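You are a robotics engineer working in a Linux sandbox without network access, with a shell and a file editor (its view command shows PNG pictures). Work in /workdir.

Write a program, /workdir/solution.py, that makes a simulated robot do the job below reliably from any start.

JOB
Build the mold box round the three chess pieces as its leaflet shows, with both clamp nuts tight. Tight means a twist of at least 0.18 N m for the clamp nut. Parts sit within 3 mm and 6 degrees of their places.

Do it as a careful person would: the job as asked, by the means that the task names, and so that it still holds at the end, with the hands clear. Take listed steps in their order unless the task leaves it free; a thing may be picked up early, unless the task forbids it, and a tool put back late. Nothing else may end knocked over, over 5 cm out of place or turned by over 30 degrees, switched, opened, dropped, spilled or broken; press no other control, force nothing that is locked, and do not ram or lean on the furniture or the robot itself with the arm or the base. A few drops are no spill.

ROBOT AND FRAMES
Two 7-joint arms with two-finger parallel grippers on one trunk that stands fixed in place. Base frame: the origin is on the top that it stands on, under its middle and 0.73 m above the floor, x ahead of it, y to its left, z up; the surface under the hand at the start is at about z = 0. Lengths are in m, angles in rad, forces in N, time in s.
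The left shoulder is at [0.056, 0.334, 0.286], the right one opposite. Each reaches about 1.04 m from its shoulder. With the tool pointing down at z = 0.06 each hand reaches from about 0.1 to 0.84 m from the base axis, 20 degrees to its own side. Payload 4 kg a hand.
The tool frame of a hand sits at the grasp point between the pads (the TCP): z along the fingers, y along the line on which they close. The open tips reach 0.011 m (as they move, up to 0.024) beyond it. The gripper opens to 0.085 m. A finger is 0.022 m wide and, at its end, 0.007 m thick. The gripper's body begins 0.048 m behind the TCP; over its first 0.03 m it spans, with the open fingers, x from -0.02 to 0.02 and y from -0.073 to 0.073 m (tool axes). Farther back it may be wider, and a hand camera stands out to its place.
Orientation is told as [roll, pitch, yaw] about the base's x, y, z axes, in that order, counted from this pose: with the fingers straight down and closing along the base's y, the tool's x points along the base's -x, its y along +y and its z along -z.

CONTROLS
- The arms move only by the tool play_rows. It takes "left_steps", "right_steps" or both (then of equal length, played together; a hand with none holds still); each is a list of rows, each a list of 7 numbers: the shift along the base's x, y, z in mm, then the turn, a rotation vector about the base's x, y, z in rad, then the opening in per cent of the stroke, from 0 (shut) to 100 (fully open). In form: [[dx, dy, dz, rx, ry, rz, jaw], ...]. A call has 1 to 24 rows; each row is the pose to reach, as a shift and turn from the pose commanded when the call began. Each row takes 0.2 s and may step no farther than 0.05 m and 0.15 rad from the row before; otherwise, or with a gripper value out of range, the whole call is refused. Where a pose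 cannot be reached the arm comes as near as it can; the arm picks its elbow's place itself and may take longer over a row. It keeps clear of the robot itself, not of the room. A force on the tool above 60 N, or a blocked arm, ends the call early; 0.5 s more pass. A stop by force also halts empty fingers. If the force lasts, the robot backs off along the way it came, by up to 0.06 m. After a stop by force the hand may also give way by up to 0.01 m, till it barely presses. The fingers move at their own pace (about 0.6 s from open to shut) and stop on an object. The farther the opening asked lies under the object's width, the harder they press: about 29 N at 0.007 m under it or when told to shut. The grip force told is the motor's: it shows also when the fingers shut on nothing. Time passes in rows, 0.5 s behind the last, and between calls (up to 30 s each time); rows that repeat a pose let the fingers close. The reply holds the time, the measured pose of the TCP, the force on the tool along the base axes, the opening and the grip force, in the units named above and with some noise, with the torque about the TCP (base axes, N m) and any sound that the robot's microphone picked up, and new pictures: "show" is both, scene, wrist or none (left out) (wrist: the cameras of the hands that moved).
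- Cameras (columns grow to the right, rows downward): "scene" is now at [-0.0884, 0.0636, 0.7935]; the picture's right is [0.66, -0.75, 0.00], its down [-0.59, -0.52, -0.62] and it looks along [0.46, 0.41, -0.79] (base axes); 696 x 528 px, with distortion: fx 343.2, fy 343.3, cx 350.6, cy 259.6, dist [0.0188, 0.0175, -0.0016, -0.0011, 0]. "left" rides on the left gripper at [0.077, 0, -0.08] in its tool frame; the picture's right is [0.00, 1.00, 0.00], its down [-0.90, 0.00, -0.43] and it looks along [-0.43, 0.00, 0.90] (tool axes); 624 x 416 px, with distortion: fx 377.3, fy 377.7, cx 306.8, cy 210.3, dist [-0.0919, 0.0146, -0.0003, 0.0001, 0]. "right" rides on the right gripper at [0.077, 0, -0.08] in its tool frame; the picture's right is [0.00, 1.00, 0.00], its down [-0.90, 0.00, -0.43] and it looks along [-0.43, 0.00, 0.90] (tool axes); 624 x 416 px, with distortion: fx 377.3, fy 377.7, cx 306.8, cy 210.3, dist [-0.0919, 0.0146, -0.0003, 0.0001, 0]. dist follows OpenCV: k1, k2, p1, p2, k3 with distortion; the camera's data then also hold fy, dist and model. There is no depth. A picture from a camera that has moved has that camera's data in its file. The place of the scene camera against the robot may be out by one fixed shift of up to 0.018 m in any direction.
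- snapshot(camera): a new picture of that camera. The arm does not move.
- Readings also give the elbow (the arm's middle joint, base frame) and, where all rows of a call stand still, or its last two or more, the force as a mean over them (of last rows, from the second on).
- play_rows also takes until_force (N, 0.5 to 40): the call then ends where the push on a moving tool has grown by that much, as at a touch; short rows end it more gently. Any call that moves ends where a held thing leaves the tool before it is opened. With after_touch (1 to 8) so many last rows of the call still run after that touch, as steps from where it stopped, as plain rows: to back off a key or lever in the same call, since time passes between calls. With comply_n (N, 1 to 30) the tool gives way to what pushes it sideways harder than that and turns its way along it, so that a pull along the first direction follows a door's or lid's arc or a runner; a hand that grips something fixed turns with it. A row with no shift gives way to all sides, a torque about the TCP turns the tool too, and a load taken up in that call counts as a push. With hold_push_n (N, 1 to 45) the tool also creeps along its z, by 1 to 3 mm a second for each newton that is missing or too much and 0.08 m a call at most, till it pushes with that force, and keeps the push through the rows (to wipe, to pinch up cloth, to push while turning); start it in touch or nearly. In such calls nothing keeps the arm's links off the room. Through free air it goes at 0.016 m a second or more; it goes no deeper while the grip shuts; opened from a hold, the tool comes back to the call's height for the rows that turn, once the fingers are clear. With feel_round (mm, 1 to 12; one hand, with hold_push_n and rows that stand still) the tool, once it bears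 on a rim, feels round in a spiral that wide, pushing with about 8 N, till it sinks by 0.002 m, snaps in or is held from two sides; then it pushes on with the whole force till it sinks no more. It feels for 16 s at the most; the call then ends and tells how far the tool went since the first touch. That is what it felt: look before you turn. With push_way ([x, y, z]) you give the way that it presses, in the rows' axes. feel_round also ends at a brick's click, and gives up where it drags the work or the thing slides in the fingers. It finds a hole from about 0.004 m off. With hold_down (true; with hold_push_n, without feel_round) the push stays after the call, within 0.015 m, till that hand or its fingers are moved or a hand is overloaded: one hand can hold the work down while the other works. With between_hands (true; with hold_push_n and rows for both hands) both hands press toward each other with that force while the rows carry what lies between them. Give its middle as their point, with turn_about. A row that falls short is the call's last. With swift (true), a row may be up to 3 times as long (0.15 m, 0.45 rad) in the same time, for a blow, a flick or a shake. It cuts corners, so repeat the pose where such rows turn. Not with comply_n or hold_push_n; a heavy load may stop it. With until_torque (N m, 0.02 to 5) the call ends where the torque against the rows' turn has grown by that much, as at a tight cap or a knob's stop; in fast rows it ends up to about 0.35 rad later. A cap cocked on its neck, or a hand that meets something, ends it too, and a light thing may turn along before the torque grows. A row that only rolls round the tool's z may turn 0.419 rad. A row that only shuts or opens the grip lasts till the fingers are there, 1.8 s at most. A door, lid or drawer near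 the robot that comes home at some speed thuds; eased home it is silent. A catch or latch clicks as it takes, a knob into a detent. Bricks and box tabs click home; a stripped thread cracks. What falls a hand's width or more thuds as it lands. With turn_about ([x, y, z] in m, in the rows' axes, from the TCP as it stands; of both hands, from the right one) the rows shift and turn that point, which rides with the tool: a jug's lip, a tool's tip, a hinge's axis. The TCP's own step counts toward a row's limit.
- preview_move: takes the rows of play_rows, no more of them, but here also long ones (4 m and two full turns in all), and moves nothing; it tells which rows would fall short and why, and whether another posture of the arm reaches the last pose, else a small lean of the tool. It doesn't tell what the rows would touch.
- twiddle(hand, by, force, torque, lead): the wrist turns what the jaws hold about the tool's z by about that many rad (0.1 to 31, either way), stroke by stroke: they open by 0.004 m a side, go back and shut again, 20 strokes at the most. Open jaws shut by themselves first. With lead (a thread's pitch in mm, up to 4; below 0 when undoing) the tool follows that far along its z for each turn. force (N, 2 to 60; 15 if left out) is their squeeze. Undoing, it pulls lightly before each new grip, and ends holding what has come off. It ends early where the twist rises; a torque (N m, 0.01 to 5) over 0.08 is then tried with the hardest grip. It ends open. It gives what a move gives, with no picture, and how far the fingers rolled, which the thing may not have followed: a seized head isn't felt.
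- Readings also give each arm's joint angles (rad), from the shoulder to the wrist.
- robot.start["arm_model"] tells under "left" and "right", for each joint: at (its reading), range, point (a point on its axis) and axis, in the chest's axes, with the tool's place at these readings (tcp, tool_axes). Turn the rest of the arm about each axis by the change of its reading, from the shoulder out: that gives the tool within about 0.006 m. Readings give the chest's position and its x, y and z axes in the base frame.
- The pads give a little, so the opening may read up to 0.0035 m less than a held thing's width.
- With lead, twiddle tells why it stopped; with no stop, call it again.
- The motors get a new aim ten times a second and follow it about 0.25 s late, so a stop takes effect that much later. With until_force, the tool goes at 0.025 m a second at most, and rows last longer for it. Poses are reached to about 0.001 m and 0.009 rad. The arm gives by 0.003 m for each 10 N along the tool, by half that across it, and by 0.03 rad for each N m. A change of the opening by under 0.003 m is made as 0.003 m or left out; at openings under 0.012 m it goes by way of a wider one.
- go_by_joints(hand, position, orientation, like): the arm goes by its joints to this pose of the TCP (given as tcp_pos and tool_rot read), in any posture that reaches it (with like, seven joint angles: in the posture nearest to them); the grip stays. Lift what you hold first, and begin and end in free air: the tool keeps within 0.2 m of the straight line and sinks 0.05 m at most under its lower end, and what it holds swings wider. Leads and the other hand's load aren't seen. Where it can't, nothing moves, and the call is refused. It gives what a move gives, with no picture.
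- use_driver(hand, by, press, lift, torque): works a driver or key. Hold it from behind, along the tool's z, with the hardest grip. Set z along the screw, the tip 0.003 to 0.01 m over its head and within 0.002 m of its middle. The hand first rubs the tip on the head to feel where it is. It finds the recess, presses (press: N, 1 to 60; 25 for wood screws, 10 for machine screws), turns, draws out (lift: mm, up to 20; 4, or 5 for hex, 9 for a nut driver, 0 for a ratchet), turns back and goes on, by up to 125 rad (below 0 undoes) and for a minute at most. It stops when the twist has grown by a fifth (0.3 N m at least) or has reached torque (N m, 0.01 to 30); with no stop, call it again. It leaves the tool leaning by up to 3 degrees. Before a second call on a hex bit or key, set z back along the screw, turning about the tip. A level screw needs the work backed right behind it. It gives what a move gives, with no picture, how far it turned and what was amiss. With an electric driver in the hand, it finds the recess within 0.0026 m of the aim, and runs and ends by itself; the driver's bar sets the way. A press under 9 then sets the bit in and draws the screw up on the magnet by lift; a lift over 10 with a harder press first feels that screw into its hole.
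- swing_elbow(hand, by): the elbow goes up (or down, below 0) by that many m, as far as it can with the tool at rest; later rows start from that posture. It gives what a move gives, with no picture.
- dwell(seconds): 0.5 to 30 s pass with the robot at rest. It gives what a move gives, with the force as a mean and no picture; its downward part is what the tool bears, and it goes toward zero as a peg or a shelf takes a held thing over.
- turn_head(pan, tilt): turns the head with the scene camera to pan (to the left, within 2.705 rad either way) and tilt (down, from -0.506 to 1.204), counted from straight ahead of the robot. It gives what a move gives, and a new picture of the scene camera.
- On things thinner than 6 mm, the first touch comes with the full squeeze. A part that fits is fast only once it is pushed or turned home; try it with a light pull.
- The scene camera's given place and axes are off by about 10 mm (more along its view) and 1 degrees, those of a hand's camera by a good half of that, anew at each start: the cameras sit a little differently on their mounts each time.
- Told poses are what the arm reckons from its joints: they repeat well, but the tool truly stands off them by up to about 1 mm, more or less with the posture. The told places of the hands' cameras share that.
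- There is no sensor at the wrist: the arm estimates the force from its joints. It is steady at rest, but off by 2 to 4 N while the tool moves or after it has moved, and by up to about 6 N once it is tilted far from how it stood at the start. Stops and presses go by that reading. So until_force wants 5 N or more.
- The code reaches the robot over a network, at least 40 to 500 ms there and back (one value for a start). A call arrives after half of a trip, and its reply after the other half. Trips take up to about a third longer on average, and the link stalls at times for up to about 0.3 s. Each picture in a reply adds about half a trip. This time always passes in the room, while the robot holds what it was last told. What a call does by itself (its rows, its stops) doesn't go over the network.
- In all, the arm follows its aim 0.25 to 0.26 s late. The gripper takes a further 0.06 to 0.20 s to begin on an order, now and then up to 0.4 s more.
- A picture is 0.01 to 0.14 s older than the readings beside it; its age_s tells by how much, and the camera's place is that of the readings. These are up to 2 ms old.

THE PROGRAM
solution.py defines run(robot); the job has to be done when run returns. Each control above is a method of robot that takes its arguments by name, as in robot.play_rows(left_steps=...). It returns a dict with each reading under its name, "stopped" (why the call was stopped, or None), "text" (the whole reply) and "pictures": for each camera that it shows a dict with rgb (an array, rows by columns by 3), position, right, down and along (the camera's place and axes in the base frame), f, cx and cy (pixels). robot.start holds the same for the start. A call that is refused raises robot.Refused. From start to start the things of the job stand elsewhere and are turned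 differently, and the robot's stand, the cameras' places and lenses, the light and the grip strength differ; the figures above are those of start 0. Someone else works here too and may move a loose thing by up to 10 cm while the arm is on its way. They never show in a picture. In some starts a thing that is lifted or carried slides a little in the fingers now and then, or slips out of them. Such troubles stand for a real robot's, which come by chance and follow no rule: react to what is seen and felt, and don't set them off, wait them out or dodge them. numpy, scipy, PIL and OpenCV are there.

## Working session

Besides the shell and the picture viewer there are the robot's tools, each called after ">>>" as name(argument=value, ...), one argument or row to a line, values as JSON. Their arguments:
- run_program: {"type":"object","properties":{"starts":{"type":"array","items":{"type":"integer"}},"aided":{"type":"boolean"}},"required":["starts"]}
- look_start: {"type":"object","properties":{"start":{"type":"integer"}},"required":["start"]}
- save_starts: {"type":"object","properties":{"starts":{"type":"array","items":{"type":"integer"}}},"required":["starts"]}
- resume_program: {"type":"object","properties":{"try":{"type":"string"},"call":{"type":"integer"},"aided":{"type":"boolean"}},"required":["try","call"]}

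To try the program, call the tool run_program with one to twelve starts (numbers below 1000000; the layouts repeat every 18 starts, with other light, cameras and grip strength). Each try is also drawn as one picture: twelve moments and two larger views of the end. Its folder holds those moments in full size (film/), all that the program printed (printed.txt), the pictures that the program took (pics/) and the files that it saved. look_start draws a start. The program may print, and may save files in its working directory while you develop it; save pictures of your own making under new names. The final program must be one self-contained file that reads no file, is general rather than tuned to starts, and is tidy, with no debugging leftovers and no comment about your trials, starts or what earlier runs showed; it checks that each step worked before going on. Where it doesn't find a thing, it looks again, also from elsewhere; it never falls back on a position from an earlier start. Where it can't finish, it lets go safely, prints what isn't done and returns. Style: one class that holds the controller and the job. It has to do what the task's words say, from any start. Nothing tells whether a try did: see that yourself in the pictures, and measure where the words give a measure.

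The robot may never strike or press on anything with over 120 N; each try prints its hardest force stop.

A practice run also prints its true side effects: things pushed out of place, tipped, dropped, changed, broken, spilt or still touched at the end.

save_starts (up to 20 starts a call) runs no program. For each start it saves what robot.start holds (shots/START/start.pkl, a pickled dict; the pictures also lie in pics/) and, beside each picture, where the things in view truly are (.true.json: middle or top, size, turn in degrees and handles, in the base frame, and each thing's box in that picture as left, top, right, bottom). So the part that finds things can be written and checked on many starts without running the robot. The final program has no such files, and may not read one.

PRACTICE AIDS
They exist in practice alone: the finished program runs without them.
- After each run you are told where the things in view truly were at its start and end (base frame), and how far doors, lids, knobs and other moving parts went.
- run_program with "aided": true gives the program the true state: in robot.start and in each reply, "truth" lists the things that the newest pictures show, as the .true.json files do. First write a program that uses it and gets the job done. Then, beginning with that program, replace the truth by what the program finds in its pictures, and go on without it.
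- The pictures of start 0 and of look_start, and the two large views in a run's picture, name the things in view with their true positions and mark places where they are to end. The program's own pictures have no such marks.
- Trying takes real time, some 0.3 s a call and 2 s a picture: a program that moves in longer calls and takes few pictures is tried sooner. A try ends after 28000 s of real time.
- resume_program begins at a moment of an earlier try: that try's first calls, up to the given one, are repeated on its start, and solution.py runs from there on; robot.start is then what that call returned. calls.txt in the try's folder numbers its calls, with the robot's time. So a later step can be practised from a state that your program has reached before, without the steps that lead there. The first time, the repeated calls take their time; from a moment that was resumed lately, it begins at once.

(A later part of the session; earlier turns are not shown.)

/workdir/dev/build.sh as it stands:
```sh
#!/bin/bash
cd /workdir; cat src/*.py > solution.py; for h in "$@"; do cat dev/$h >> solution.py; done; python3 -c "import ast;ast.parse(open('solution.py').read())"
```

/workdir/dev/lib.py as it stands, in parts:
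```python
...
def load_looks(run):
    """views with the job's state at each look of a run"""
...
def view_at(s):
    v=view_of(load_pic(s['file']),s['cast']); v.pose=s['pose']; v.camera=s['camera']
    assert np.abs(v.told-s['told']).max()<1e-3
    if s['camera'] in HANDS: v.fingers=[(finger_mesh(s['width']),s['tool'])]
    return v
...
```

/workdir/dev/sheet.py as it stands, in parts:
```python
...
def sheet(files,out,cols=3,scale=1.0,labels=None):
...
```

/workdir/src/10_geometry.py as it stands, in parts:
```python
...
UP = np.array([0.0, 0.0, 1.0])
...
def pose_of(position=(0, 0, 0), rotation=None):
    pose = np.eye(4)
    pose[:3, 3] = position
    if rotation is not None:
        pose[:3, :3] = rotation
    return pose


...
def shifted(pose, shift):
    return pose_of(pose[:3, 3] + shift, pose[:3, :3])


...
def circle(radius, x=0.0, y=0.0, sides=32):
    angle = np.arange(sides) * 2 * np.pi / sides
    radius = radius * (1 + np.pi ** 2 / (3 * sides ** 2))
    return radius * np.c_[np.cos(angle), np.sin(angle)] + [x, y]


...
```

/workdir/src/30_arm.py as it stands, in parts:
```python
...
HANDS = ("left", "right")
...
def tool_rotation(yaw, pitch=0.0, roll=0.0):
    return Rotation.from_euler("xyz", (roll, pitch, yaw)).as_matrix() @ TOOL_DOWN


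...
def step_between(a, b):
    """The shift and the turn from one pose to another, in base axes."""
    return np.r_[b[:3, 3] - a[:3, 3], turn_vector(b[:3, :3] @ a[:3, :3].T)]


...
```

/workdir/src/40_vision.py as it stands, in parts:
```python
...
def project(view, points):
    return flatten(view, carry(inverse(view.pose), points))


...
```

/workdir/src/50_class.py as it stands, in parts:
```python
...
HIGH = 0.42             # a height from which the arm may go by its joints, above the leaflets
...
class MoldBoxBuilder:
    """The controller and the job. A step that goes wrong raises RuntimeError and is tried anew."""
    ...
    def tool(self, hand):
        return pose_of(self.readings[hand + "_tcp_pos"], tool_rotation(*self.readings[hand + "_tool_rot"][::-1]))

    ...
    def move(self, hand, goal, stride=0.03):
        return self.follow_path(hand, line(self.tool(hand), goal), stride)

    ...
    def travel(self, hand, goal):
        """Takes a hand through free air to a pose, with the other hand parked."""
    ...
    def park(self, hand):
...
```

```bash
cd /workdir/dev; cat sheet.py; cat > t11.py <<'E'
from lib import *
import pickle
def drops(run):
    d=glob.glob(f'/workdir/runs/{run}*')[0]; out=[]
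    try: f=open(d+'/drops.pkl','rb')
    except: return out
    while True:
        try: out.append(pickle.load(f))
        except EOFError: return out
if __name__=='__main__':
  for st in (7,8,10,11,12,13,14):
    L=load_looks(f'014_start{st}')
    for d in drops(f'014_start{st}'):
        ls=[s['n'] for s in L if d['first']<=s['n']<=d['last']]
        t=d['truth']
        print(st,d['name'],t['centre'],'yaw',t['yaw'],'tilt',t['tilt'],t['foot_top_z'],ls, 'dist',round(float(np.hypot(*(np.array(t['centre'])-d['at'])[:2])),3))
  print(t)
E
python3 t11.py
```

```text
import cv2,numpy as np,sys
def sheet(files,out,cols=3,scale=1.0,labels=None):
    ims=[cv2.imread(f) if isinstance(f,str) else f for f in files]
    h=max(i.shape[0] for i in ims);w=max(i.shape[1] for i in ims)
    rows=(len(ims)+cols-1)//cols
    S=np.zeros((rows*h,cols*w,3),np.uint8)
    for k,i in enumerate(ims):
        i=i.copy()
        lab=labels[k] if labels else (files[k][-28:] if isinstance(files[k],str) else str(k))
        cv2.putText(i,lab,(3,14),0,0.5,(0,0,0),3);cv2.putText(i,lab,(3,14),0,0.5,(0,255,255),1)
        S[k//cols*h:k//cols*h+i.shape[0],k%cols*w:k%cols*w+i.shape[1]]=i
    if scale!=1:S=cv2.resize(S,None,fx=scale,fy=scale,interpolation=cv2.INTER_AREA if scale<1 else cv2.INTER_CUBIC)
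    cv2.imwrite(out,S)
if __name__=='__main__':
    sheet(sys.argv[4:],sys.argv[1],int(sys.argv[2]),float(sys.argv[3]))
7 short wall [0.37, 0.159, 0.012] yaw -1.0 tilt 73 [-0.001, 0.025] [116, 118, 120, 123] dist 0.044
7 long wall [0.377, 0.16, 0.015] yaw 0.0 tilt 71 [-0.001, 0.031] [134, 136, 138, 141] dist 0.023
7 post [0.24, -0.169, 0.01] yaw -8.0 tilt 90 [0.0, 0.02] [152, 154, 158, 162] dist 0.119
7 rook [0.176, -0.109, 0.016] yaw 165.0 tilt 96 [-0.012, 0.044] [173, 175, 178, 182] dist 0.049
7 bishop [0.376, -0.281, 0.012] yaw -92.0 tilt 101 [-0.014, 0.037] [198, 200, 202, 205] dist 0.208
7 pawn [0.369, -0.045, 0.038] yaw 146.0 tilt 0 [0.016, 0.061] [216, 218, 220, 223] dist 0.022
7 nut [0.323, 0.282, 0.025] yaw 120.0 tilt 180 [0.018, 0.032] [235, 237, 241, 247] dist 0.099
7 long wall [0.465, -0.086, 0.003] yaw 94.0 tilt 90 [0.0, 0.005] [260, 262, 266, 269] dist 0.115
7 short wall [0.369, 0.155, 0.012] yaw -5.0 tilt 71 [-0.001, 0.026] [280, 282, 284, 287] dist 0.039
7 post [0.334, -0.113, 0.021] yaw 172.0 tilt 70 [-0.001, 0.042] [300, 302, 305, 307] dist 0.009
8 long wall [0.431, 0.139, 0.017] yaw -40.0 tilt 99 [0.0, 0.035] [114, 116, 119, 122] dist 0.069
8 post [0.318, -0.059, 0.01] yaw -80.0 tilt 90 [0.0, 0.02] [134, 136, 139, 142] dist 0.072
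8 rook [0.215, -0.13, 0.016] yaw -75.0 tilt 96 [-0.011, 0.043] [153, 155, 158, 160] dist 0.077
8 pawn [0.314, -0.079, 0.01] yaw -68.0 tilt 100 [-0.011, 0.032] [171, 173, 176, 179] dist 0.078
8 nut [0.333, 0.138, 0.023] yaw 104.0 tilt 0 [0.016, 0.03] [195, 197, 201, 203] dist 0.081
8 long wall [0.375, 0.325, 0.035] yaw 0.0 tilt 0 [0.004, 0.066] [219, 222, 225, 228] dist 0.081
10 short wall [0.422, -0.01, 0.019] yaw 1.0 tilt 90 [0.016, 0.021] [67, 69, 73, 75] dist 0.018
10 long wall [0.391, 0.207, 0.021] yaw 9.0 tilt 90 [0.018, 0.023] [86, 88, 91, 97] dist 0.029
10 post [0.42, 0.028, 0.029] yaw 91.0 tilt 85 [0.014, 0.044] [110, 112, 115, 117] dist 0.084
10 rook [0.328, -0.247, 0.025] yaw 43.0 tilt 0 [0.0, 0.049] [128, 130, 134, 140] dist 0.13
10 bishop [0.328, -0.212, 0.012] yaw -78.0 tilt 101 [-0.014, 0.037] [151, 153, 156, 159] dist 0.271
10 pawn [0.32, -0.033, 0.021] yaw 157.0 tilt 63 [-0.004, 0.046] [175, 178, 180, 183] dist 0.098
10 nut [0.325, -0.004, 0.013] yaw 20.0 tilt 90 [-0.005, 0.031] [199, 201, 203, 206] dist 0.093
10 long wall [0.412, 0.225, 0.026] yaw -28.0 tilt 90 [0.023, 0.028] [222, 224, 226, 230] dist 0.09
10 short wall [0.422, -0.011, 0.019] yaw 1.0 tilt 90 [0.016, 0.021] [242, 244, 248, 250] dist 0.018
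10 post [0.421, -0.159, 0.01] yaw 27.0 tilt 90 [0.0, 0.02] [261, 263, 266, 272] dist 0.076
11 short wall [0.35, 0.175, 0.02] yaw 6.0 tilt 92 [0.016, 0.024] [67, 69, 72, 75] dist 0.047
11 long wall [0.445, 0.112, 0.012] yaw -68.0 tilt 108 [-0.001, 0.025] [86, 88, 91, 97] dist 0.108
11 post [0.031, -0.17, 0.01] yaw -71.0 tilt 90 [0.0, 0.02] [109, 111] dist 0.193
11 rook [0.32, -0.271, 0.016] yaw -70.0 tilt 97 [-0.011, 0.043] [127, 129, 133, 139] dist 0.209
11 nut [0.435, 0.024, 0.007] yaw -53.0 tilt 0 [0.0, 0.014] [162, 164, 167, 169] dist 0.074
11 long wall [0.346, 0.241, 0.021] yaw 0.0 tilt 90 [0.018, 0.023] [185, 188, 191, 194] dist 0.065
11 short wall [0.357, -0.008, 0.019] yaw -1.0 tilt 90 [0.016, 0.021] [205, 207, 209, 212] dist 0.029
12 short wall [0.358, 0.187, 0.02] yaw 21.0 tilt 93 [0.016, 0.025] [69, 71, 75, 81] dist 0.052
12 long wall [0.46, 0.104, 0.003] yaw -96.0 tilt 90 [0.0, 0.005] [93, 96, 100, 103] dist 0.081
12 post [0.292, -0.017, 0.01] yaw 167.0 tilt 90 [0.0, 0.02] [114, 116, 118, 120] dist 0.036
12 rook [0.304, -0.194, 0.016] yaw 123.0 tilt 97 [-0.011, 0.043] [131, 133, 136, 138] dist 0.127
12 bishop [0.324, -0.156, 0.011] yaw 132.0 tilt 101 [-0.012, 0.034] [149, 151, 154, 156] dist 0.17
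12 pawn [0.504, -0.311, 0.01] yaw -67.0 tilt 100 [-0.011, 0.032] [171, 174, 177, 180] dist 0.109
12 nut [0.119, 0.077, 0.12] yaw 116.0 tilt 1 [0.112, 0.127] [191, 193, 195, 199] dist 0.081
12 long wall [0.375, 0.325, 0.035] yaw 0.0 tilt 0 [0.004, 0.066] [215, 218, 221, 224] dist 0.124
12 short wall [0.375, 0.285, 0.035] yaw 0.0 tilt 0 [0.004, 0.066] [235, 237, 239, 242] dist 0.221
12 post [0.292, -0.016, 0.01] yaw -173.0 tilt 90 [0.0, 0.02] [253, 255, 258, 261] dist 0.115
13 short wall [0.325, 0.555, 0.035] yaw 0.0 tilt 0 [0.004, 0.066] [69, 71, 73, 75] dist 0.265
13 long wall [0.325, 0.595, 0.035] yaw 0.0 tilt 0 [0.004, 0.066] [86, 88, 90, 93] dist 0.098
13 post [0.406, 0.086, 0.01] yaw -2.0 tilt 90 [0.0, 0.02] [105, 107, 111, 114] dist 0.18
13 rook [0.279, 0.078, 0.025] yaw 31.0 tilt 0 [0.0, 0.049] [126, 128, 130, 133] dist 0.149
13 bishop [0.144, 0.151, 0.012] yaw -145.0 tilt 101 [-0.012, 0.035] [145, 147, 149, 156] dist 0.114
13 nut [0.27, 0.526, 0.007] yaw 92.0 tilt 0 [0.0, 0.014] [175, 177, 179, 183] dist 0.076
13 short wall [0.42, 0.491, 0.003] yaw 87.0 tilt 90 [0.0, 0.005] [200, 202, 206, 209] dist 0.222
13 post [0.242, 0.319, 0.028] yaw -20.0 tilt 86 [0.014, 0.041] [226, 229, 231, 233] dist 0.058
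14 short wall [0.39, -0.034, 0.019] yaw 1.0 tilt 90 [0.016, 0.021] [117, 119, 122, 124] dist 0.019
14 long wall [0.363, 0.166, 0.012] yaw -1.0 tilt 109 [-0.001, 0.025] [135, 137, 140, 143] dist 0.007
14 post [0.28, -0.132, 0.01] yaw -100.0 tilt 90 [0.0, 0.02] [156, 158, 161, 163] dist 0.033
14 rook [0.162, -0.055, 0.025] yaw 27.0 tilt 0 [0.0, 0.049] [174, 176, 178, 181] dist 0.087
14 bishop [0.302, -0.371, 0.012] yaw 24.0 tilt 101 [-0.013, 0.036] [193, 195, 201, 203] dist 0.229
14 pawn [0.435, -0.199, 0.01] yaw 35.0 tilt 100 [-0.007, 0.028] [217, 219, 221, 223] dist 0.148
14 nut [0.392, 0.142, 0.02] yaw 144.0 tilt 72 [0.002, 0.038] [234, 236, 239, 241] dist 0.024
14 long wall [0.374, 0.328, 0.035] yaw 0.0 tilt 7 [0.004, 0.066] [255, 258, 261, 263] dist 0.003
14 post [0.186, -0.146, 0.01] yaw 87.0 tilt 90 [0.0, 0.02] [280, 282, 286, 290] dist 0.121
{'name': 'corner post', 'centre': [0.186, -0.146, 0.01], 'size': [0.02, 0.02, 0.069], 'yaw': 87.0, 'tilt': 90, 'foot_top_z': [0.0, 0.02]}
```

```bash
cd /workdir/dev; cat > t12.py <<'E'
from t11 import *
ims=[];labs=[]
for st in map(int,sys.argv[1:]):
    L=load_looks(f'014_start{st}')
    for d in drops(f'014_start{st}'):
        ls=[s for s in L if d['first']<=s['n']<=d['last']]
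        s=ls[min(1,len(ls)-1)]; v=view_at(s); t=d['truth']
        c=project(v,np.array(t['centre'])); im=np.clip(v.rgb[...,::-1],0,255).astype('u1')
        sc=1.0 if 'wall' in d['name'] else 1.4
        ims.append(cv2.warpAffine(im,np.array([[sc,0,150-c[0]*sc],[0,sc,125-c[1]*sc]]),(300,250),flags=cv2.INTER_CUBIC)); labs.append(f"{st} {d['name']} {s['n']} t{t['tilt']}")
sheet(ims,'/workdir/v/drops.jpg',6,1,labs)
E
python3 t12.py 7 8 10 11
```

```text
(no output)
```

View /workdir/v/drops.jpg

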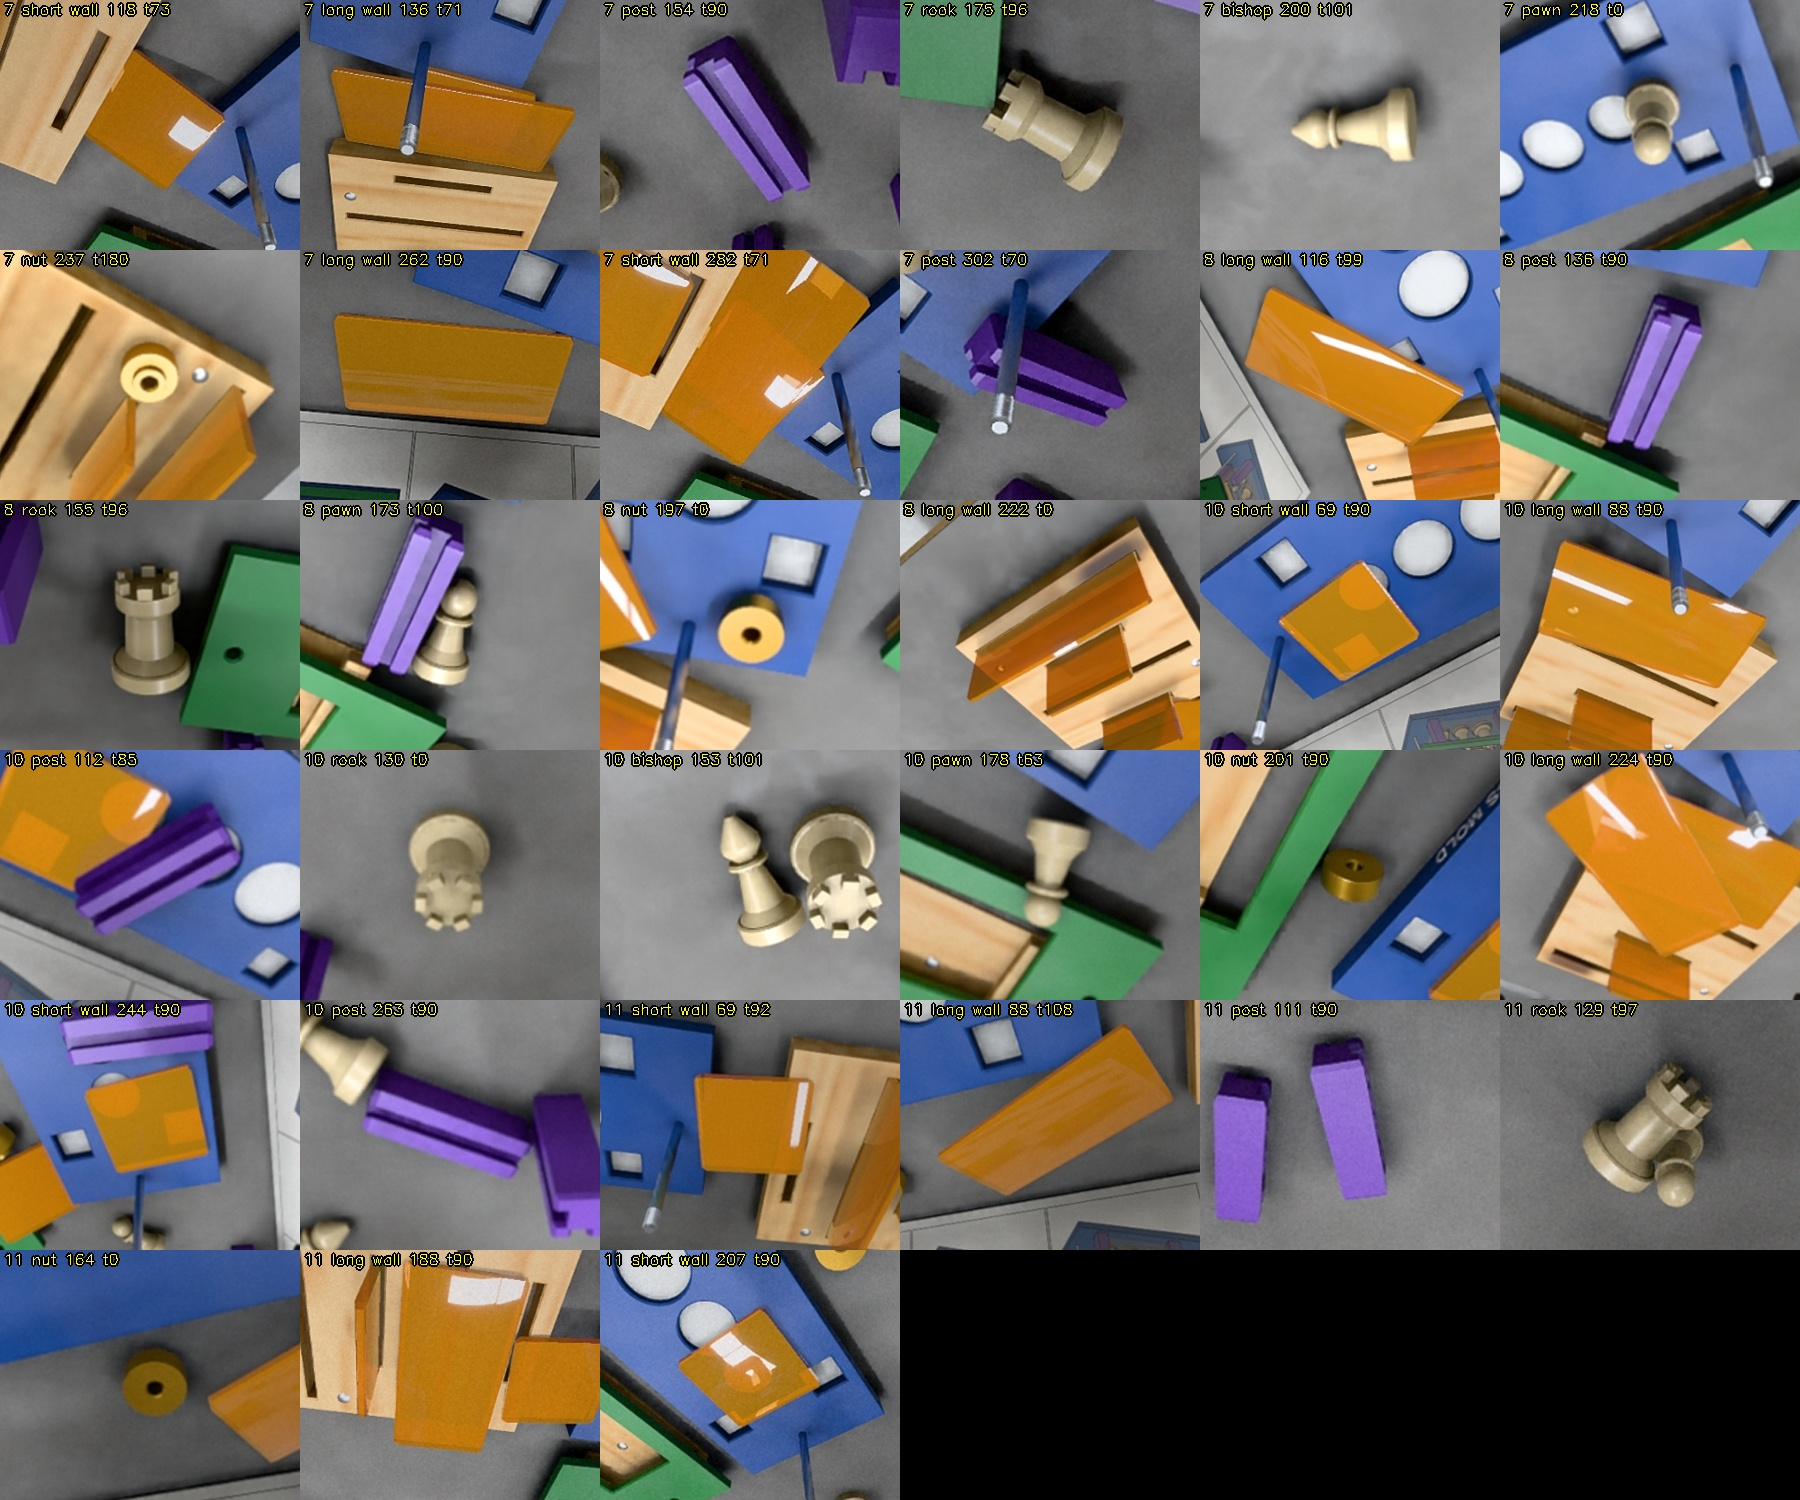

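```bash
cd /workdir/dev; cat > t13.py <<'E'
from t11 import *
ims=[];labs=[]
for st,name in ((7,'nut'),(10,'nut'),(14,'nut'),(12,'nut')):
    L=load_looks(f'014_start{st}')
    for d in drops(f'014_start{st}'):
        if d['name']!=name: continue
        for s in [s for s in L if d['first']<=s['n']<=d['last']]:
            v=view_at(s); t=d['truth']
            c=project(v,np.array(t['centre'])); im=np.clip(v.rgb[...,::-1],0,255).astype('u1')
            sc=3 if st!=12 else 1
            ims.append(cv2.warpAffine(im,np.array([[sc,0,150-c[0]*sc],[0,sc,125-c[1]*sc]]),(300,250),flags=cv2.INTER_CUBIC)); labs.append(f"{st} {d['name']} {s['n']} t{t['tilt']}")
sheet(ims,'/workdir/v/drops.jpg',4,1,labs)
E
python3 t13.py
```

```text
(no output)
```

View /workdir/v/drops.jpg

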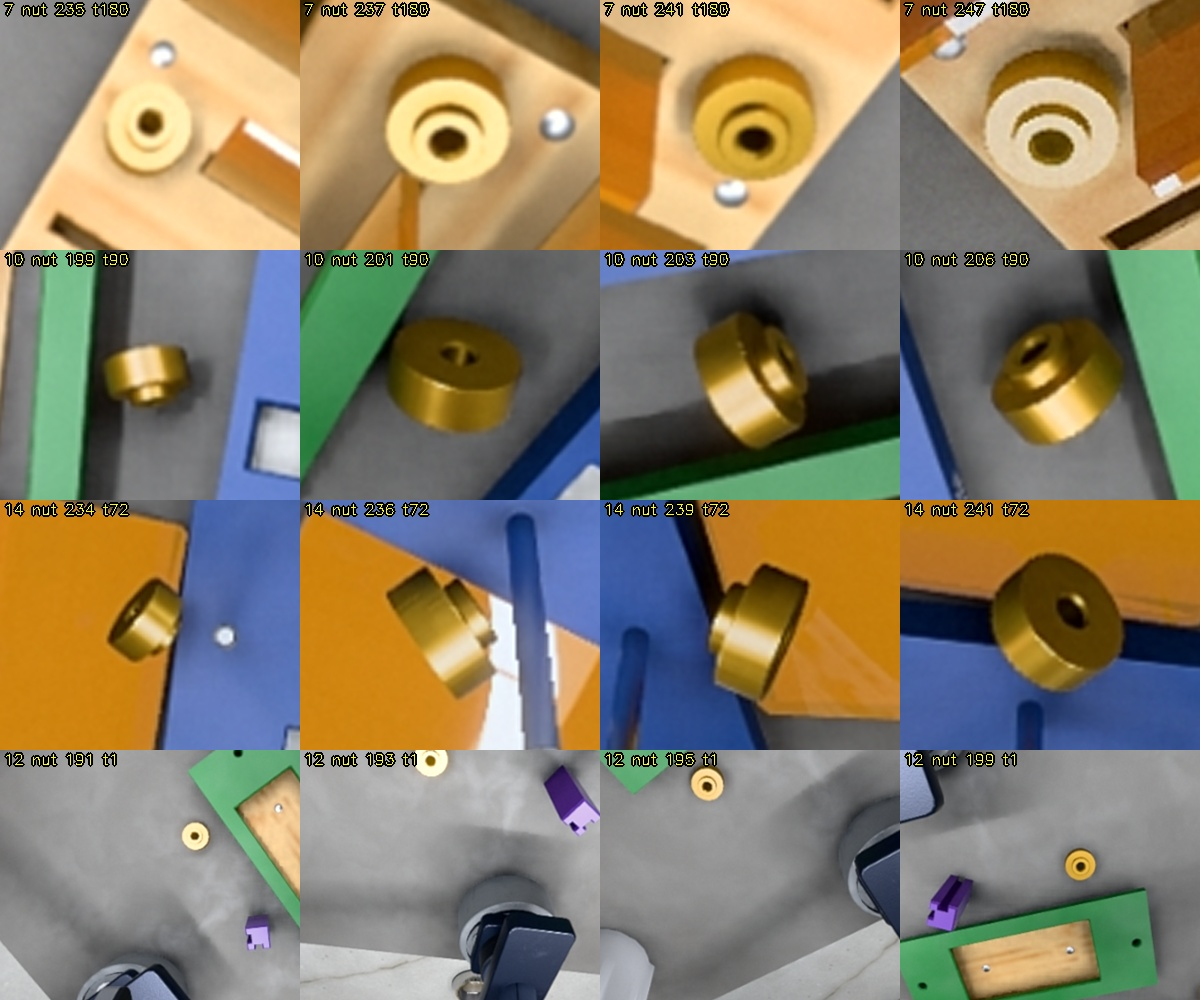

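```bash
cd /workdir
grep -n -B12 -A3 "did not get round" runs/013_start5/printed.txt | cut -c1-220 | head -50; echo; grep -n "refused" runs/01[34]*/printed.txt | cut -c1-330 | sort -u -t: -k1,1; echo; grep -h "left the tool" runs/01[234]*/printed.txt | cut -c1-200; grep -c . runs/014_start9/printed.txt; head -5 runs/014_start9/printed.txt | cut -c1-300; tail -3 runs/014_start9/printed.txt | cut -c1-400
```

```text
284-[347 t827 c70 w978]   base [374.3  52.4   0.2] [   0.1   -0.2 -105.4] 0.88 353 0.44 err [-0.8  1.5 -0.3] yaw -0 tilt 0
285-[347 t827 c70 w978]   grip [-0.   0.3 27.8] [179.9   0.3 -45.2] 0.93 165 0.28 w 0.0255 err [-1.3  0.3  0.3] yaw -29 tilt 0
286-[349 t829 c70 w981]   base [374.2  52.5  -0. ] [   0.2   -0.2 -105.4] 0.89 351 0.41 err [-0.9  1.7 -0.5] yaw -0 tilt 0
287-[349 t829 c70 w981]   grip [-0.1  0.3 27.7] [179.9   0.3 -45.2] 0.97 159 0.21 w 0.0255 err [-0.9  1.1 -0.4] yaw -29 tilt 0
288-[351 t833 c70 w987] inserted nut None [-1.1, -2.2, 3.4]
289-[355 t838 c70 w996]   base [374.   52.5  -0.5] [   0.1   -0.  -105.3] 0.92 378 0.36 err [-1.1  1.5 -1. ] yaw -0 tilt 0
290-[355 t838 c70 w996] filled [('clamp nut', array([102.8,   1.1,  99. ]), 0, [0.092, 0.106]), ('clamp nut', array([-214.1, -254.4,    7. ]), 0, [0.0, 0.014])]
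291-[355 t838 c71 w998] plan nut (np.float64(2.3), ('right', np.float64(0.0), 18), array([0.184, 0.327]), array([-0.102,  0.   ]))
292-[357 t853 c71 w1005] travel right [0.184 0.327 0.141] [ 0.   -0.   -1.57] J [ 1.27  1.05 -0.38  0.71  0.33  1.42  0.05]
293-[358 t853 c72 w1007] measure nut True [184.5 326.4  -0.5] [-0. -0. -0.] err [-0.5  0.4 -0.5] yaw -1 tilt 0
294-[358 t853 c73 w1009] plan nut (np.float64(2.2), ('right', np.float64(0.0), 18), array([0.184, 0.326]), array([-0.102,  0.   ]))
295-[361 t858 c73 w1013]   shows nut True [-0.  -0.1 -0.1] err [-0.6  0.3 -0.5] yaw -1 tilt 0
296:the fingers did not get round the nut
297-[363 t861 c74 w1015] unwind right [ 1.267  1.056 -0.38   0.724  0.333  1.403  0.054]
298-Not done: a nut is not in place; the clamp nuts are not tight
299-[363 t861 c74 w1015] end

runs/013_start2/printed.txt:151:go_by_joints was refused: it found no way there; nothing moved
runs/014_start11/printed.txt:87:go_by_joints was refused: it found no way there; nothing moved
runs/014_start13/printed.txt:17:go_by_joints was refused: it found no way there; nothing moved
runs/014_start9/printed.txt:12:    raise Refused(got["refused"])

[138 t383 c39]    stopped play_rows stopped in row 15 (left hand): the held thing left the tool; the commanded pose is now the measured one [0.3964, 0.3657, 0.1808] [1.5, 0.4, 1.7] 0.0
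[217 t490 c56 w606]    stopped play_rows stopped in row 11 (left hand): the held thing left the tool; the commanded pose is now the measured one [0.3265, 0.734, 0.185] [-1.4, 0.3, -0.8] 0.0
[253 t560 c43 w428]    stopped play_rows stopped in row 9 (left hand): the held thing left the tool; the commanded pose is now the measured one [0.3729, 0.3257, 0.1681] [0.7, 1.0, 1.0] 0.0
45
wall 22:38:06
[  2 t10 c0 w6] unwind left [-1.562  0.22   0.058  1.246 -0.01   1.676  0.021]
Traceback (most recent call last):
  File "solution.py", line 908, in call
    reply = getattr(self.robot, control)(**arguments)
RuntimeError: go_by_joints was refused: it found no way there; nothing moved
[  5 t14 c0 w8] end
```

```bash
cd /workdir; cat > dev/t14.py <<'E'
import json,glob,numpy as np,cv2
from sheet import sheet
ims=[]
for st in range(18):
    ts={}
    for f in glob.glob(f'/workdir/shots/{st}/pics/*.true.json'):
        d=json.load(open(f)); d=d if isinstance(d,list) else d.get('things',d)
        for t in d: ts[(t['name'],tuple(t['centre']))]=t
    im=np.full((260,440,3),255,np.uint8)
    P=lambda x,y:(int(220-y*220),int(215-x*220))
    for (n,c),t in ts.items():
        a=np.radians(t['yaw']); R=np.array([[np.cos(a),-np.sin(a)],[np.sin(a),np.cos(a)]])
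        q=np.array([[-1,-1],[1,-1],[1,1],[-1,1]])*np.array(t['size'][:2])/2@R.T+c[:2]
        col={'mold base':(255,0,0),'top frame':(0,160,0),'corner post':(200,0,200),'clamp nut':(0,180,220),'leaflet':(120,120,120)}.get(n,(0,128,255) if 'wall' in n else (0,90,90) if n in('resin rook','resin bishop','resin pawn') else (0,0,255))
        cv2.polylines(im,[np.array([P(*p) for p in q])],True,col,1)
        if col==(0,0,255): cv2.putText(im,n[:12],P(*c[:2]),0,0.3,col,1)
    for y in (-.334,0,.334): cv2.circle(im,P(.056 if y else 0,y),10,(0,0,0),1)
    ims.append(im)
sheet(ims,'/workdir/v/lay.png',4,1,[str(k) for k in range(18)])
E
cd dev; python3 t14.py
```

```text
(no output)
```

View /workdir/v/lay.png

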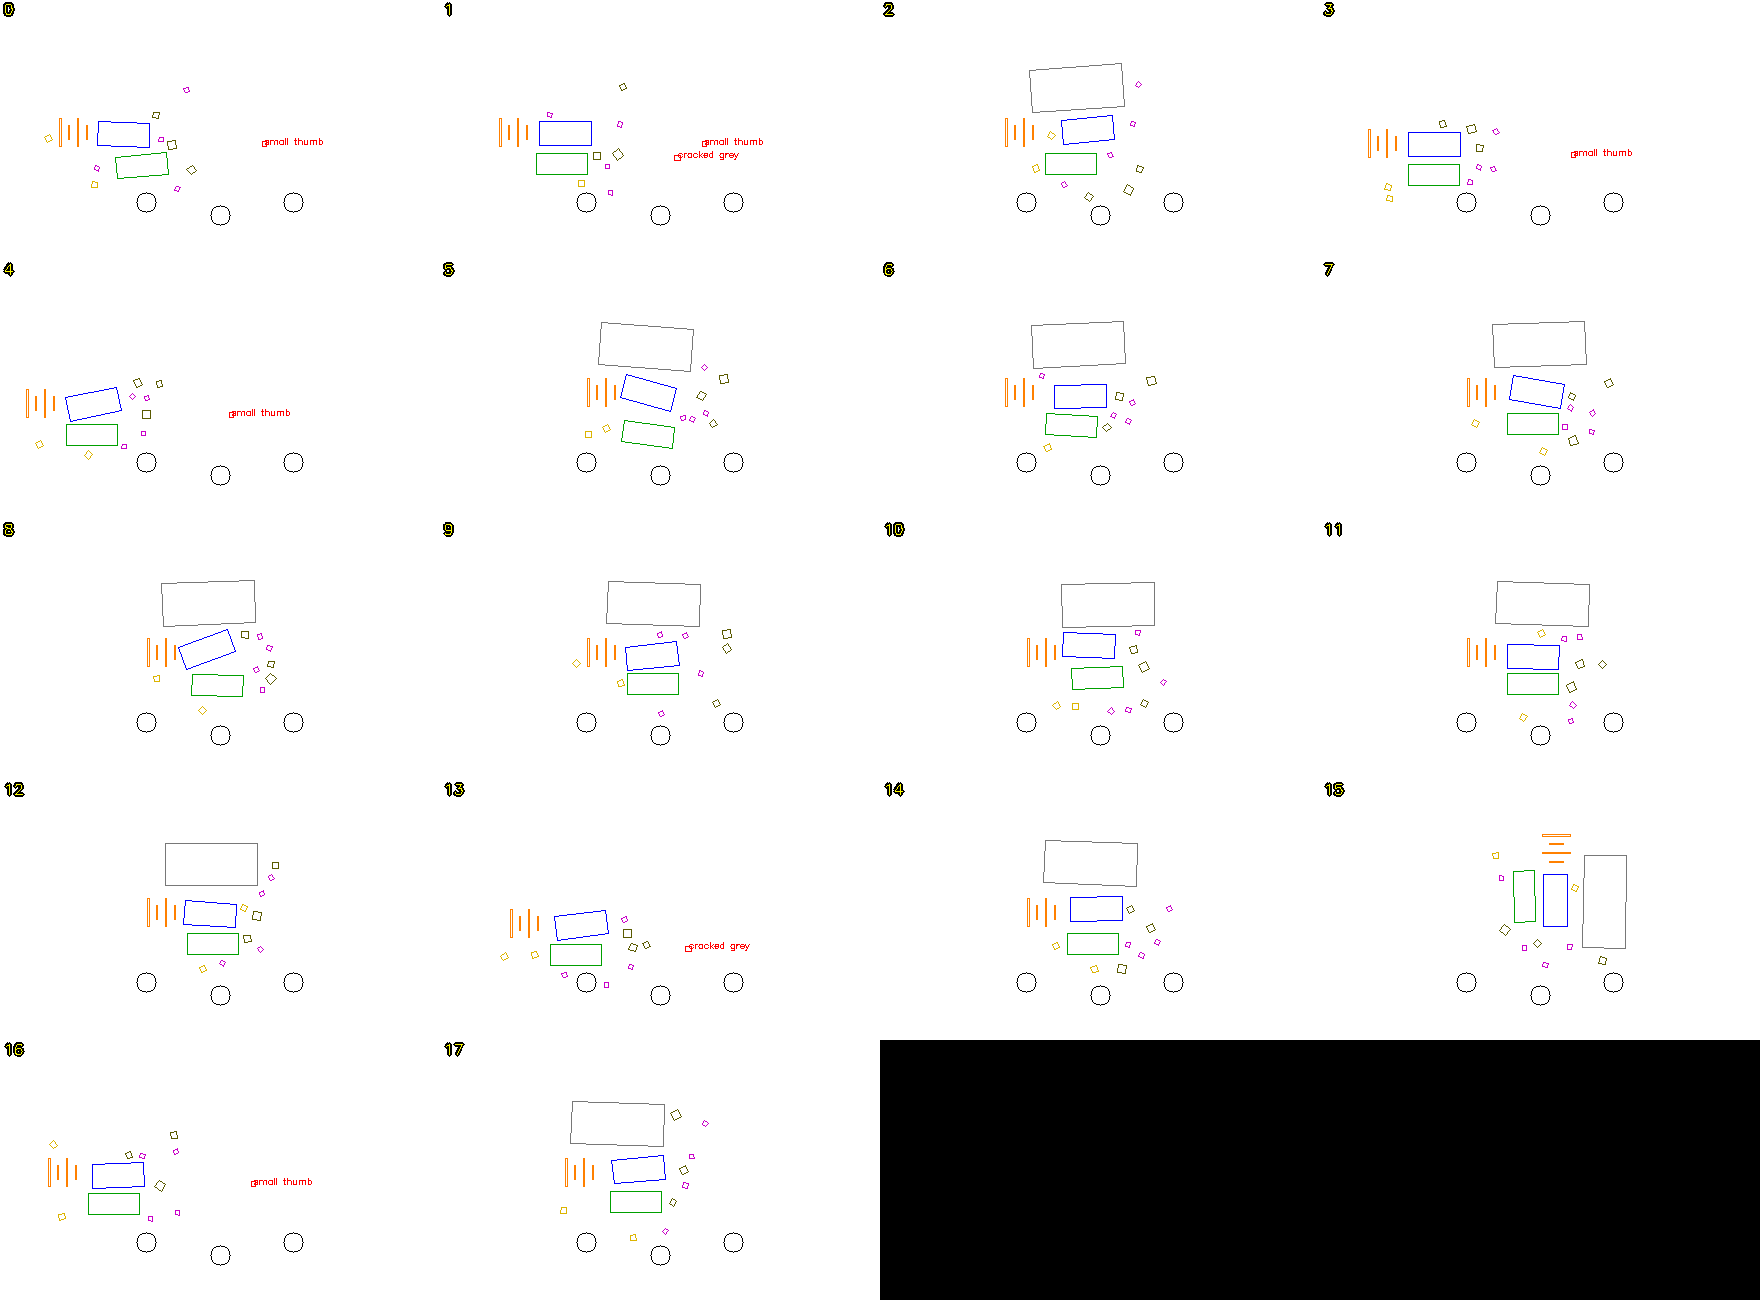

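```bash
cd /workdir; head -12 runs/014_start9/calls.txt | cut -c1-260; sed -n 10,20p runs/014_start13/printed.txt | cut -c1-200; sed -n 83,88p runs/014_start11/printed.txt | cut -c1-200;  sed -n 146,152p runs/013_start2/printed.txt | cut -c1-200; grep -n "^ *36[0-3]" runs/013_start5/calls.txt | cut -c1-400; python3 - <<'E'
import pickle,numpy as np
for s in range(18):
    d=pickle.load(open(f'/workdir/shots/{s}/start.pkl','rb'))
    print(s,[ (d[h+'_tcp_pos'],d[h+'_joint angles']) for h in ('right',)])
print(d['arm_model']['right']['range'])
E
```

```text
1 2.0 s play_rows
2 10.5 s go_by_joints
3 12.1 s go_by_joints
4 14.1 s play_rows
[ 22 t69 c7 w53] travel left [0.272 0.419 0.201] [0.   0.3  2.51] J [ 0.17 -0.18  0.88  2.41 -0.23  0.78  1.5 ]
[ 23 t69 c7 w54] find_base left [320.2 357.2   5.2] [  0.4   0.  -82.8] 1.0 456 0.16
[ 25 t79 c7 w60] unwind left [-1.564  0.222  0.065  1.241 -0.016  1.682  0.026]
[ 29 t95 c8 w69] travel right [0.315 0.26  0.171] [ 0.    0.31 -1.81] J [-1.94 -0.71 -2.94  1.33 -0.28  0.84  0.42]
[ 30 t95 c8 w71] find_base right [322.6 358.8   5.2] [  0.5  -0.3 -82.5] 1.0 334 0.19
[ 33 t105 c8 w77] travel right [0.329 0.325 0.21 ] [-0.   -0.29  1.72] J [-1.98 -0.88 -2.89  0.86 -0.41  1.21 -2.34]
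[ 34 t105 c8 w78] find_base right [312.8 352.8   4.2] [ -0.4  -0.6 -82.1] 1.0 330 0.24
go_by_joints was refused: it found no way there; nothing moved
go_by_joints was refused: it found no way there; nothing moved
[ 37 t110 c9 w82] mounts {'left': '[1.9 0.7 5.4] [-0.2  0.1 -0.4]', 'right': '[-2.1  0.   5.3] [-0.2 -0.5 -0.3]'}
[ 37 t110 c9 w82]    leaflet [432. 316.   0.] [  0.   0. -92.] False 
[107 t300 c21 w228] DROP post [ 0.216 -0.114  0.   ]
[108 t302 c21 w229] travel left [ 0.176 -0.085  0.281] [0.   0.3  2.51] J [ 1.14  0.2  -0.38  1.8   0.37  0.99 -1.05]
[109 t302 c21 w229]    fallen [([0.009, -0.124, 0.01], -92.0, 90, [0.0, 0.02]), ([0.031, -0.17, 0.01], -71.0, 90, [0.0, 0.02])]
[110 t306 c21 w232] travel left [ 0.063 -0.165  0.145] [ 0.   -0.29 -2.99] J [ 1.15  0.64 -0.36  1.61 -0.1   0.92 -1.54]
go_by_joints was refused: it found no way there; nothing moved
go_by_joints was refused: it found no way there; nothing moved
[200 t586 c43 w576] scan [0.385 0.055 0.   ]
[203 t599 c43 w585] travel left [0.233 0.043 0.201] [ 0.    0.31 -0.24] J [-1.54 -0.65 -1.9   1.8  -0.64  1.49 -3.06]
[204 t599 c43 w587] scan [0.185 0.055 0.   ]
[207 t613 c44 w596] travel left [ 0.465 -0.108  0.224] [-0.   -0.6   0.94] J [-2.06 -0.95 -3.03  0.78  0.45  1.65  1.18]
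[208 t613 c44 w597] scan [0.585 0.055 0.   ]
go_by_joints was refused: it found no way there; nothing moved
[212 t624 c44 w605] travel left [ 0.345 -0.155  0.201] [0.   0.3  2.51] J [-1.86 -0.53 -2.8   1.57 -0.09  0.78 -0.32]
360:360 858.2 s play_rows
361:361 858.5 s snapshot
362:362 859.6 s play_rows
363:363 861.0 s play_rows
0 [([0.3761, 0.011, 0.3216], [0.824, 0.375, 0.005, 1.344, -0.002, 1.424, 2.321])]
1 [([0.3745, 0.0347, 0.3077], [0.855, 0.419, -0.002, 1.321, 0.0, 1.4, 2.285])]
2 [([0.3764, 0.0063, 0.3702], [0.805, 0.358, -0.016, 1.213, 0.005, 1.569, 2.323])]
3 [([0.3761, 0.0149, 0.292], [0.812, 0.394, -0.023, 1.41, 0.009, 1.337, 2.307])]
4 [([0.3751, 0.0246, 0.3372], [0.857, 0.391, 0.024, 1.269, -0.01, 1.48, 2.307])]
5 [([0.4091, -0.2101, 0.3522], [-0.586, 0.36, -1.279, 1.539, 0.346, 1.497, 2.44])]
6 [([0.3762, -0.004, 0.298], [0.777, 0.361, -0.031, 1.442, 0.012, 1.34, 2.332])]
7 [([0.4175, -0.1931, 0.3525], [-0.293, 0.26, -0.857, 1.504, 0.197, 1.464, 2.571])]
8 [([0.4314, -0.1583, 0.2778], [-0.126, 0.367, -0.773, 1.618, 0.265, 1.265, 2.449])]
9 [([0.4368, -0.1438, 0.3249], [0.007, 0.33, -0.632, 1.471, 0.195, 1.403, 2.496])]
10 [([0.4899, -0.2357, 0.2869], [-0.456, 0.553, -1.105, 1.492, 0.497, 1.4, 2.468])]
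11 [([0.4268, -0.1728, 0.3363], [-0.199, 0.309, -0.824, 1.501, 0.23, 1.431, 2.512])]
12 [([0.4913, -0.2321, 0.2967], [-0.405, 0.513, -1.014, 1.463, 0.436, 1.407, 2.522])]
13 [([0.3752, 0.0284, 0.2521], [0.824, 0.445, -0.035, 1.463, 0.016, 1.234, 2.279])]
14 [([0.4301, -0.1634, 0.3345], [-0.171, 0.326, -0.822, 1.487, 0.239, 1.429, 2.482])]
15 [([0.4089, -0.2105, 0.3475], [-0.389, 0.23, -0.899, 1.559, 0.182, 1.44, 2.621])]
16 [([0.3729, 0.0508, 0.2732], [0.887, 0.463, 0.01, 1.363, -0.005, 1.312, 2.267])]
17 [([0.4525, -0.0806, 0.3613], [0.36, 0.389, -0.328, 1.218, 0.124, 1.553, 2.475])]
[[-3.05433, 3.05433], [-2.19911, 2.19911], [-3.05433, 3.05433], [0.03491, 2.53073], [-3.05433, 3.05433], [-2.04204, 2.04204], [-3.05433, 3.05433]]
```

```bash
cd /workdir; cat > dev/keep.py <<'E'

def _run(self):
    for hand in HANDS:
        self.move(hand, shifted(self.tool(hand), UP * (HIGH - self.tool(hand)[2, 3])))
    self.park("left")
    self.travel("right", pose_of((0.26, 0.25, 0.16), tool_rotation(-1.57)))
    first = True
    for yaw in (-1.57, 0.0, 1.57):
      for x, y in ((0.24, 0.327), (0.2, 0.327), (0.184, 0.327), (0.17, 0.327), (0.15, 0.327), (0.056, 0.2), (0.056, 0.22), (0.16, 0.0), (0.14, 0), (0.12, 0), (0.1, 0)):
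        poses = [pose_of((x, y, z), tool_rotation(yaw)) for z in (0.14, 0.08, 0.03)]
        rows = [[*map(float, step_between(self.tool("right"), p) * [1000, 1000, 1000, 1, 1, 1]), 50.0] for p in poses]
        r = self.robot.preview_move(right_steps=rows)
        if first: print({k: v for k, v in r.items() if k != "text"}); first = False
        print(yaw, x, y, r["text"][:330].replace("\n", " | "))
MoldBoxBuilder.run = _run
E
dev/build.sh hook.py keep.py
```

```text
(no output)
```

>>> run_program(
  starts=[5],
  aided=true,
)

```text
start 5: the program ran to its end; ended at 28 s after 38 calls; force stops 0; side effects: none; picture: runs/015_start5/film.png
truly, at the start (base frame, m): mold base middle [0.373, 0.052, 0.049], turned -105.0 degrees; resin rook middle [0.437, -0.29, 0.025], turned 94.0 degrees; resin bishop middle [0.359, -0.188, 0.028], turned -122.0 degrees; resin pawn middle [0.232, -0.243, 0.022], turned -52.0 degrees; corner post middle [0.279, -0.209, 0.035], turned -24.0 degrees; corner post middle [0.259, -0.105, 0.035], turned 97.0 degrees; corner post middle [0.49, -0.201, 0.035], turned -134.0 degrees; corner post middle [0.251, -0.147, 0.035], turned 60.0 degrees; long wall middle [0.375, 0.325, 0.035], turned 0.0 degrees; long wall middle [0.375, 0.245, 0.035], turned 0.0 degrees; short wall middle [0.375, 0.285, 0.035], turned 0.0 degrees; short wall middle [0.375, 0.205, 0.035], turned 0.0 degrees; top frame middle [0.184, 0.054, 0.016], turned -97.0 degrees; clamp nut middle [0.213, 0.243, 0.007], turned 29.0 degrees; clamp nut middle [0.185, 0.326, 0.007], turned 1.0 degrees; leaflet middle [0.582, 0.063, 0.133], turned -94.0 degrees
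truly, at the end (base frame, m): mold base middle [0.373, 0.052, 0.049], turned -105.0 degrees; resin rook middle [0.437, -0.29, 0.025], turned 94.0 degrees; resin bishop middle [0.359, -0.188, 0.028], turned -122.0 degrees; resin pawn middle [0.232, -0.243, 0.022], turned -52.0 degrees; corner post middle [0.279, -0.209, 0.035], turned -24.0 degrees; corner post middle [0.259, -0.105, 0.035], turned 97.0 degrees; corner post middle [0.49, -0.201, 0.035], turned -134.0 degrees; corner post middle [0.251, -0.147, 0.035], turned 60.0 degrees; long wall middle [0.375, 0.325, 0.035], turned 0.0 degrees; long wall middle [0.375, 0.245, 0.035], turned 0.0 degrees; short wall middle [0.375, 0.285, 0.035], turned 0.0 degrees; short wall middle [0.375, 0.205, 0.035], turned 0.0 degrees; top frame middle [0.184, 0.054, 0.016], turned -97.0 degrees; clamp nut middle [0.213, 0.243, 0.007], turned 29.0 degrees; clamp nut middle [0.185, 0.326, 0.007], turned 1.0 degrees; leaflet middle [0.582, 0.063, 0.133], turned -94.0 degrees
ld meet the other arm; short by 0.049 m and 0.646 rad; no clear posture reaches the last pose from here; it does with the tool turned by [0.367, 0.367, 0.0] rad about the base axes)
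0.0 0.15 0.327 right hand would fall short: row 1, 2, 3 (row 1: the arm would meet the other arm; short by 0.066 m and 0.768 rad; no clear posture reaches the last pose from here)
0.0 0.056 0.2 right hand would fall short: row 1, 2, 3 (row 1: the arm would meet the other arm; short by 0.13 m and 0.96 rad; another posture of the arm reaches the last pose)
0.0 0.056 0.22 right hand would fall short: row 1, 2, 3 (row 1: the arm would meet the other arm; short by 0.13 m and 0.977 rad; no clear posture reaches the last pose from here; it does with the tool turned by [0.367, 0.367, 0.0] rad about the base axes)
0.0 0.16 0.0 every row is in reach
0.0 0.14 0 every row is in reach
0.0 0.12 0 every row is in reach
0.0 0.1 0 right hand would fall short: row 3 (row 3: the arm would meet the robot's body; short by 0.03 m and 0.0 rad; no clear posture reaches the last pose from here; it does with the tool turned by [-0.262, 0.0, 0.0] rad about the base axes)
1.57 0.24 0.327 every row is in reach
1.57 0.2 0.327 every row is in reach
1.57 0.184 0.327 right hand would fall short: row 1, 2, 3 (row 1: the arm would meet the robot's body; short by 0.012 m and 0.349 rad; no clear posture reaches the last pose from here; it does with the tool turned by [0.367, 0.367, 0.0] rad about the base axes)
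1.57 0.17 0.327 right hand would fall short: row 1, 2, 3 (row 1: the arm would meet the other arm; short by 0.048 m and 1.257 rad; no clear posture reaches the last pose from here)
1.57 0.15 0.327 right hand would fall short: row 1, 2, 3 (row 1: the arm would meet the other arm; short by 0.078 m and 1.798 rad; no clear posture reaches the last pose from here)
1.57 0.056 0.2 right hand would fall short: row 1, 2, 3 (row 1: the arm would meet the robot's body; short by 0.066 m and 0.977 rad; another posture of the arm reaches the last pose)
1.57 0.056 0.22 right hand would fall short: row 1, 2, 3 (row 1: the arm would meet the other arm; short by 0.137 m and 2.059 rad; another posture of the arm reaches the last pose)
1.57 0.16 0.0 every row is in reach
1.57 0.14 0 every row is in reach
1.57 0.12 0 every row is in reach
1.57 0.1 0 right hand would fall short: row 3 (row 3: the arm would meet the robot's body; short by 0.031 m and 0.0 rad; no clear posture reaches the last pose from here)
[ 38 t18 c0 w20] end
```

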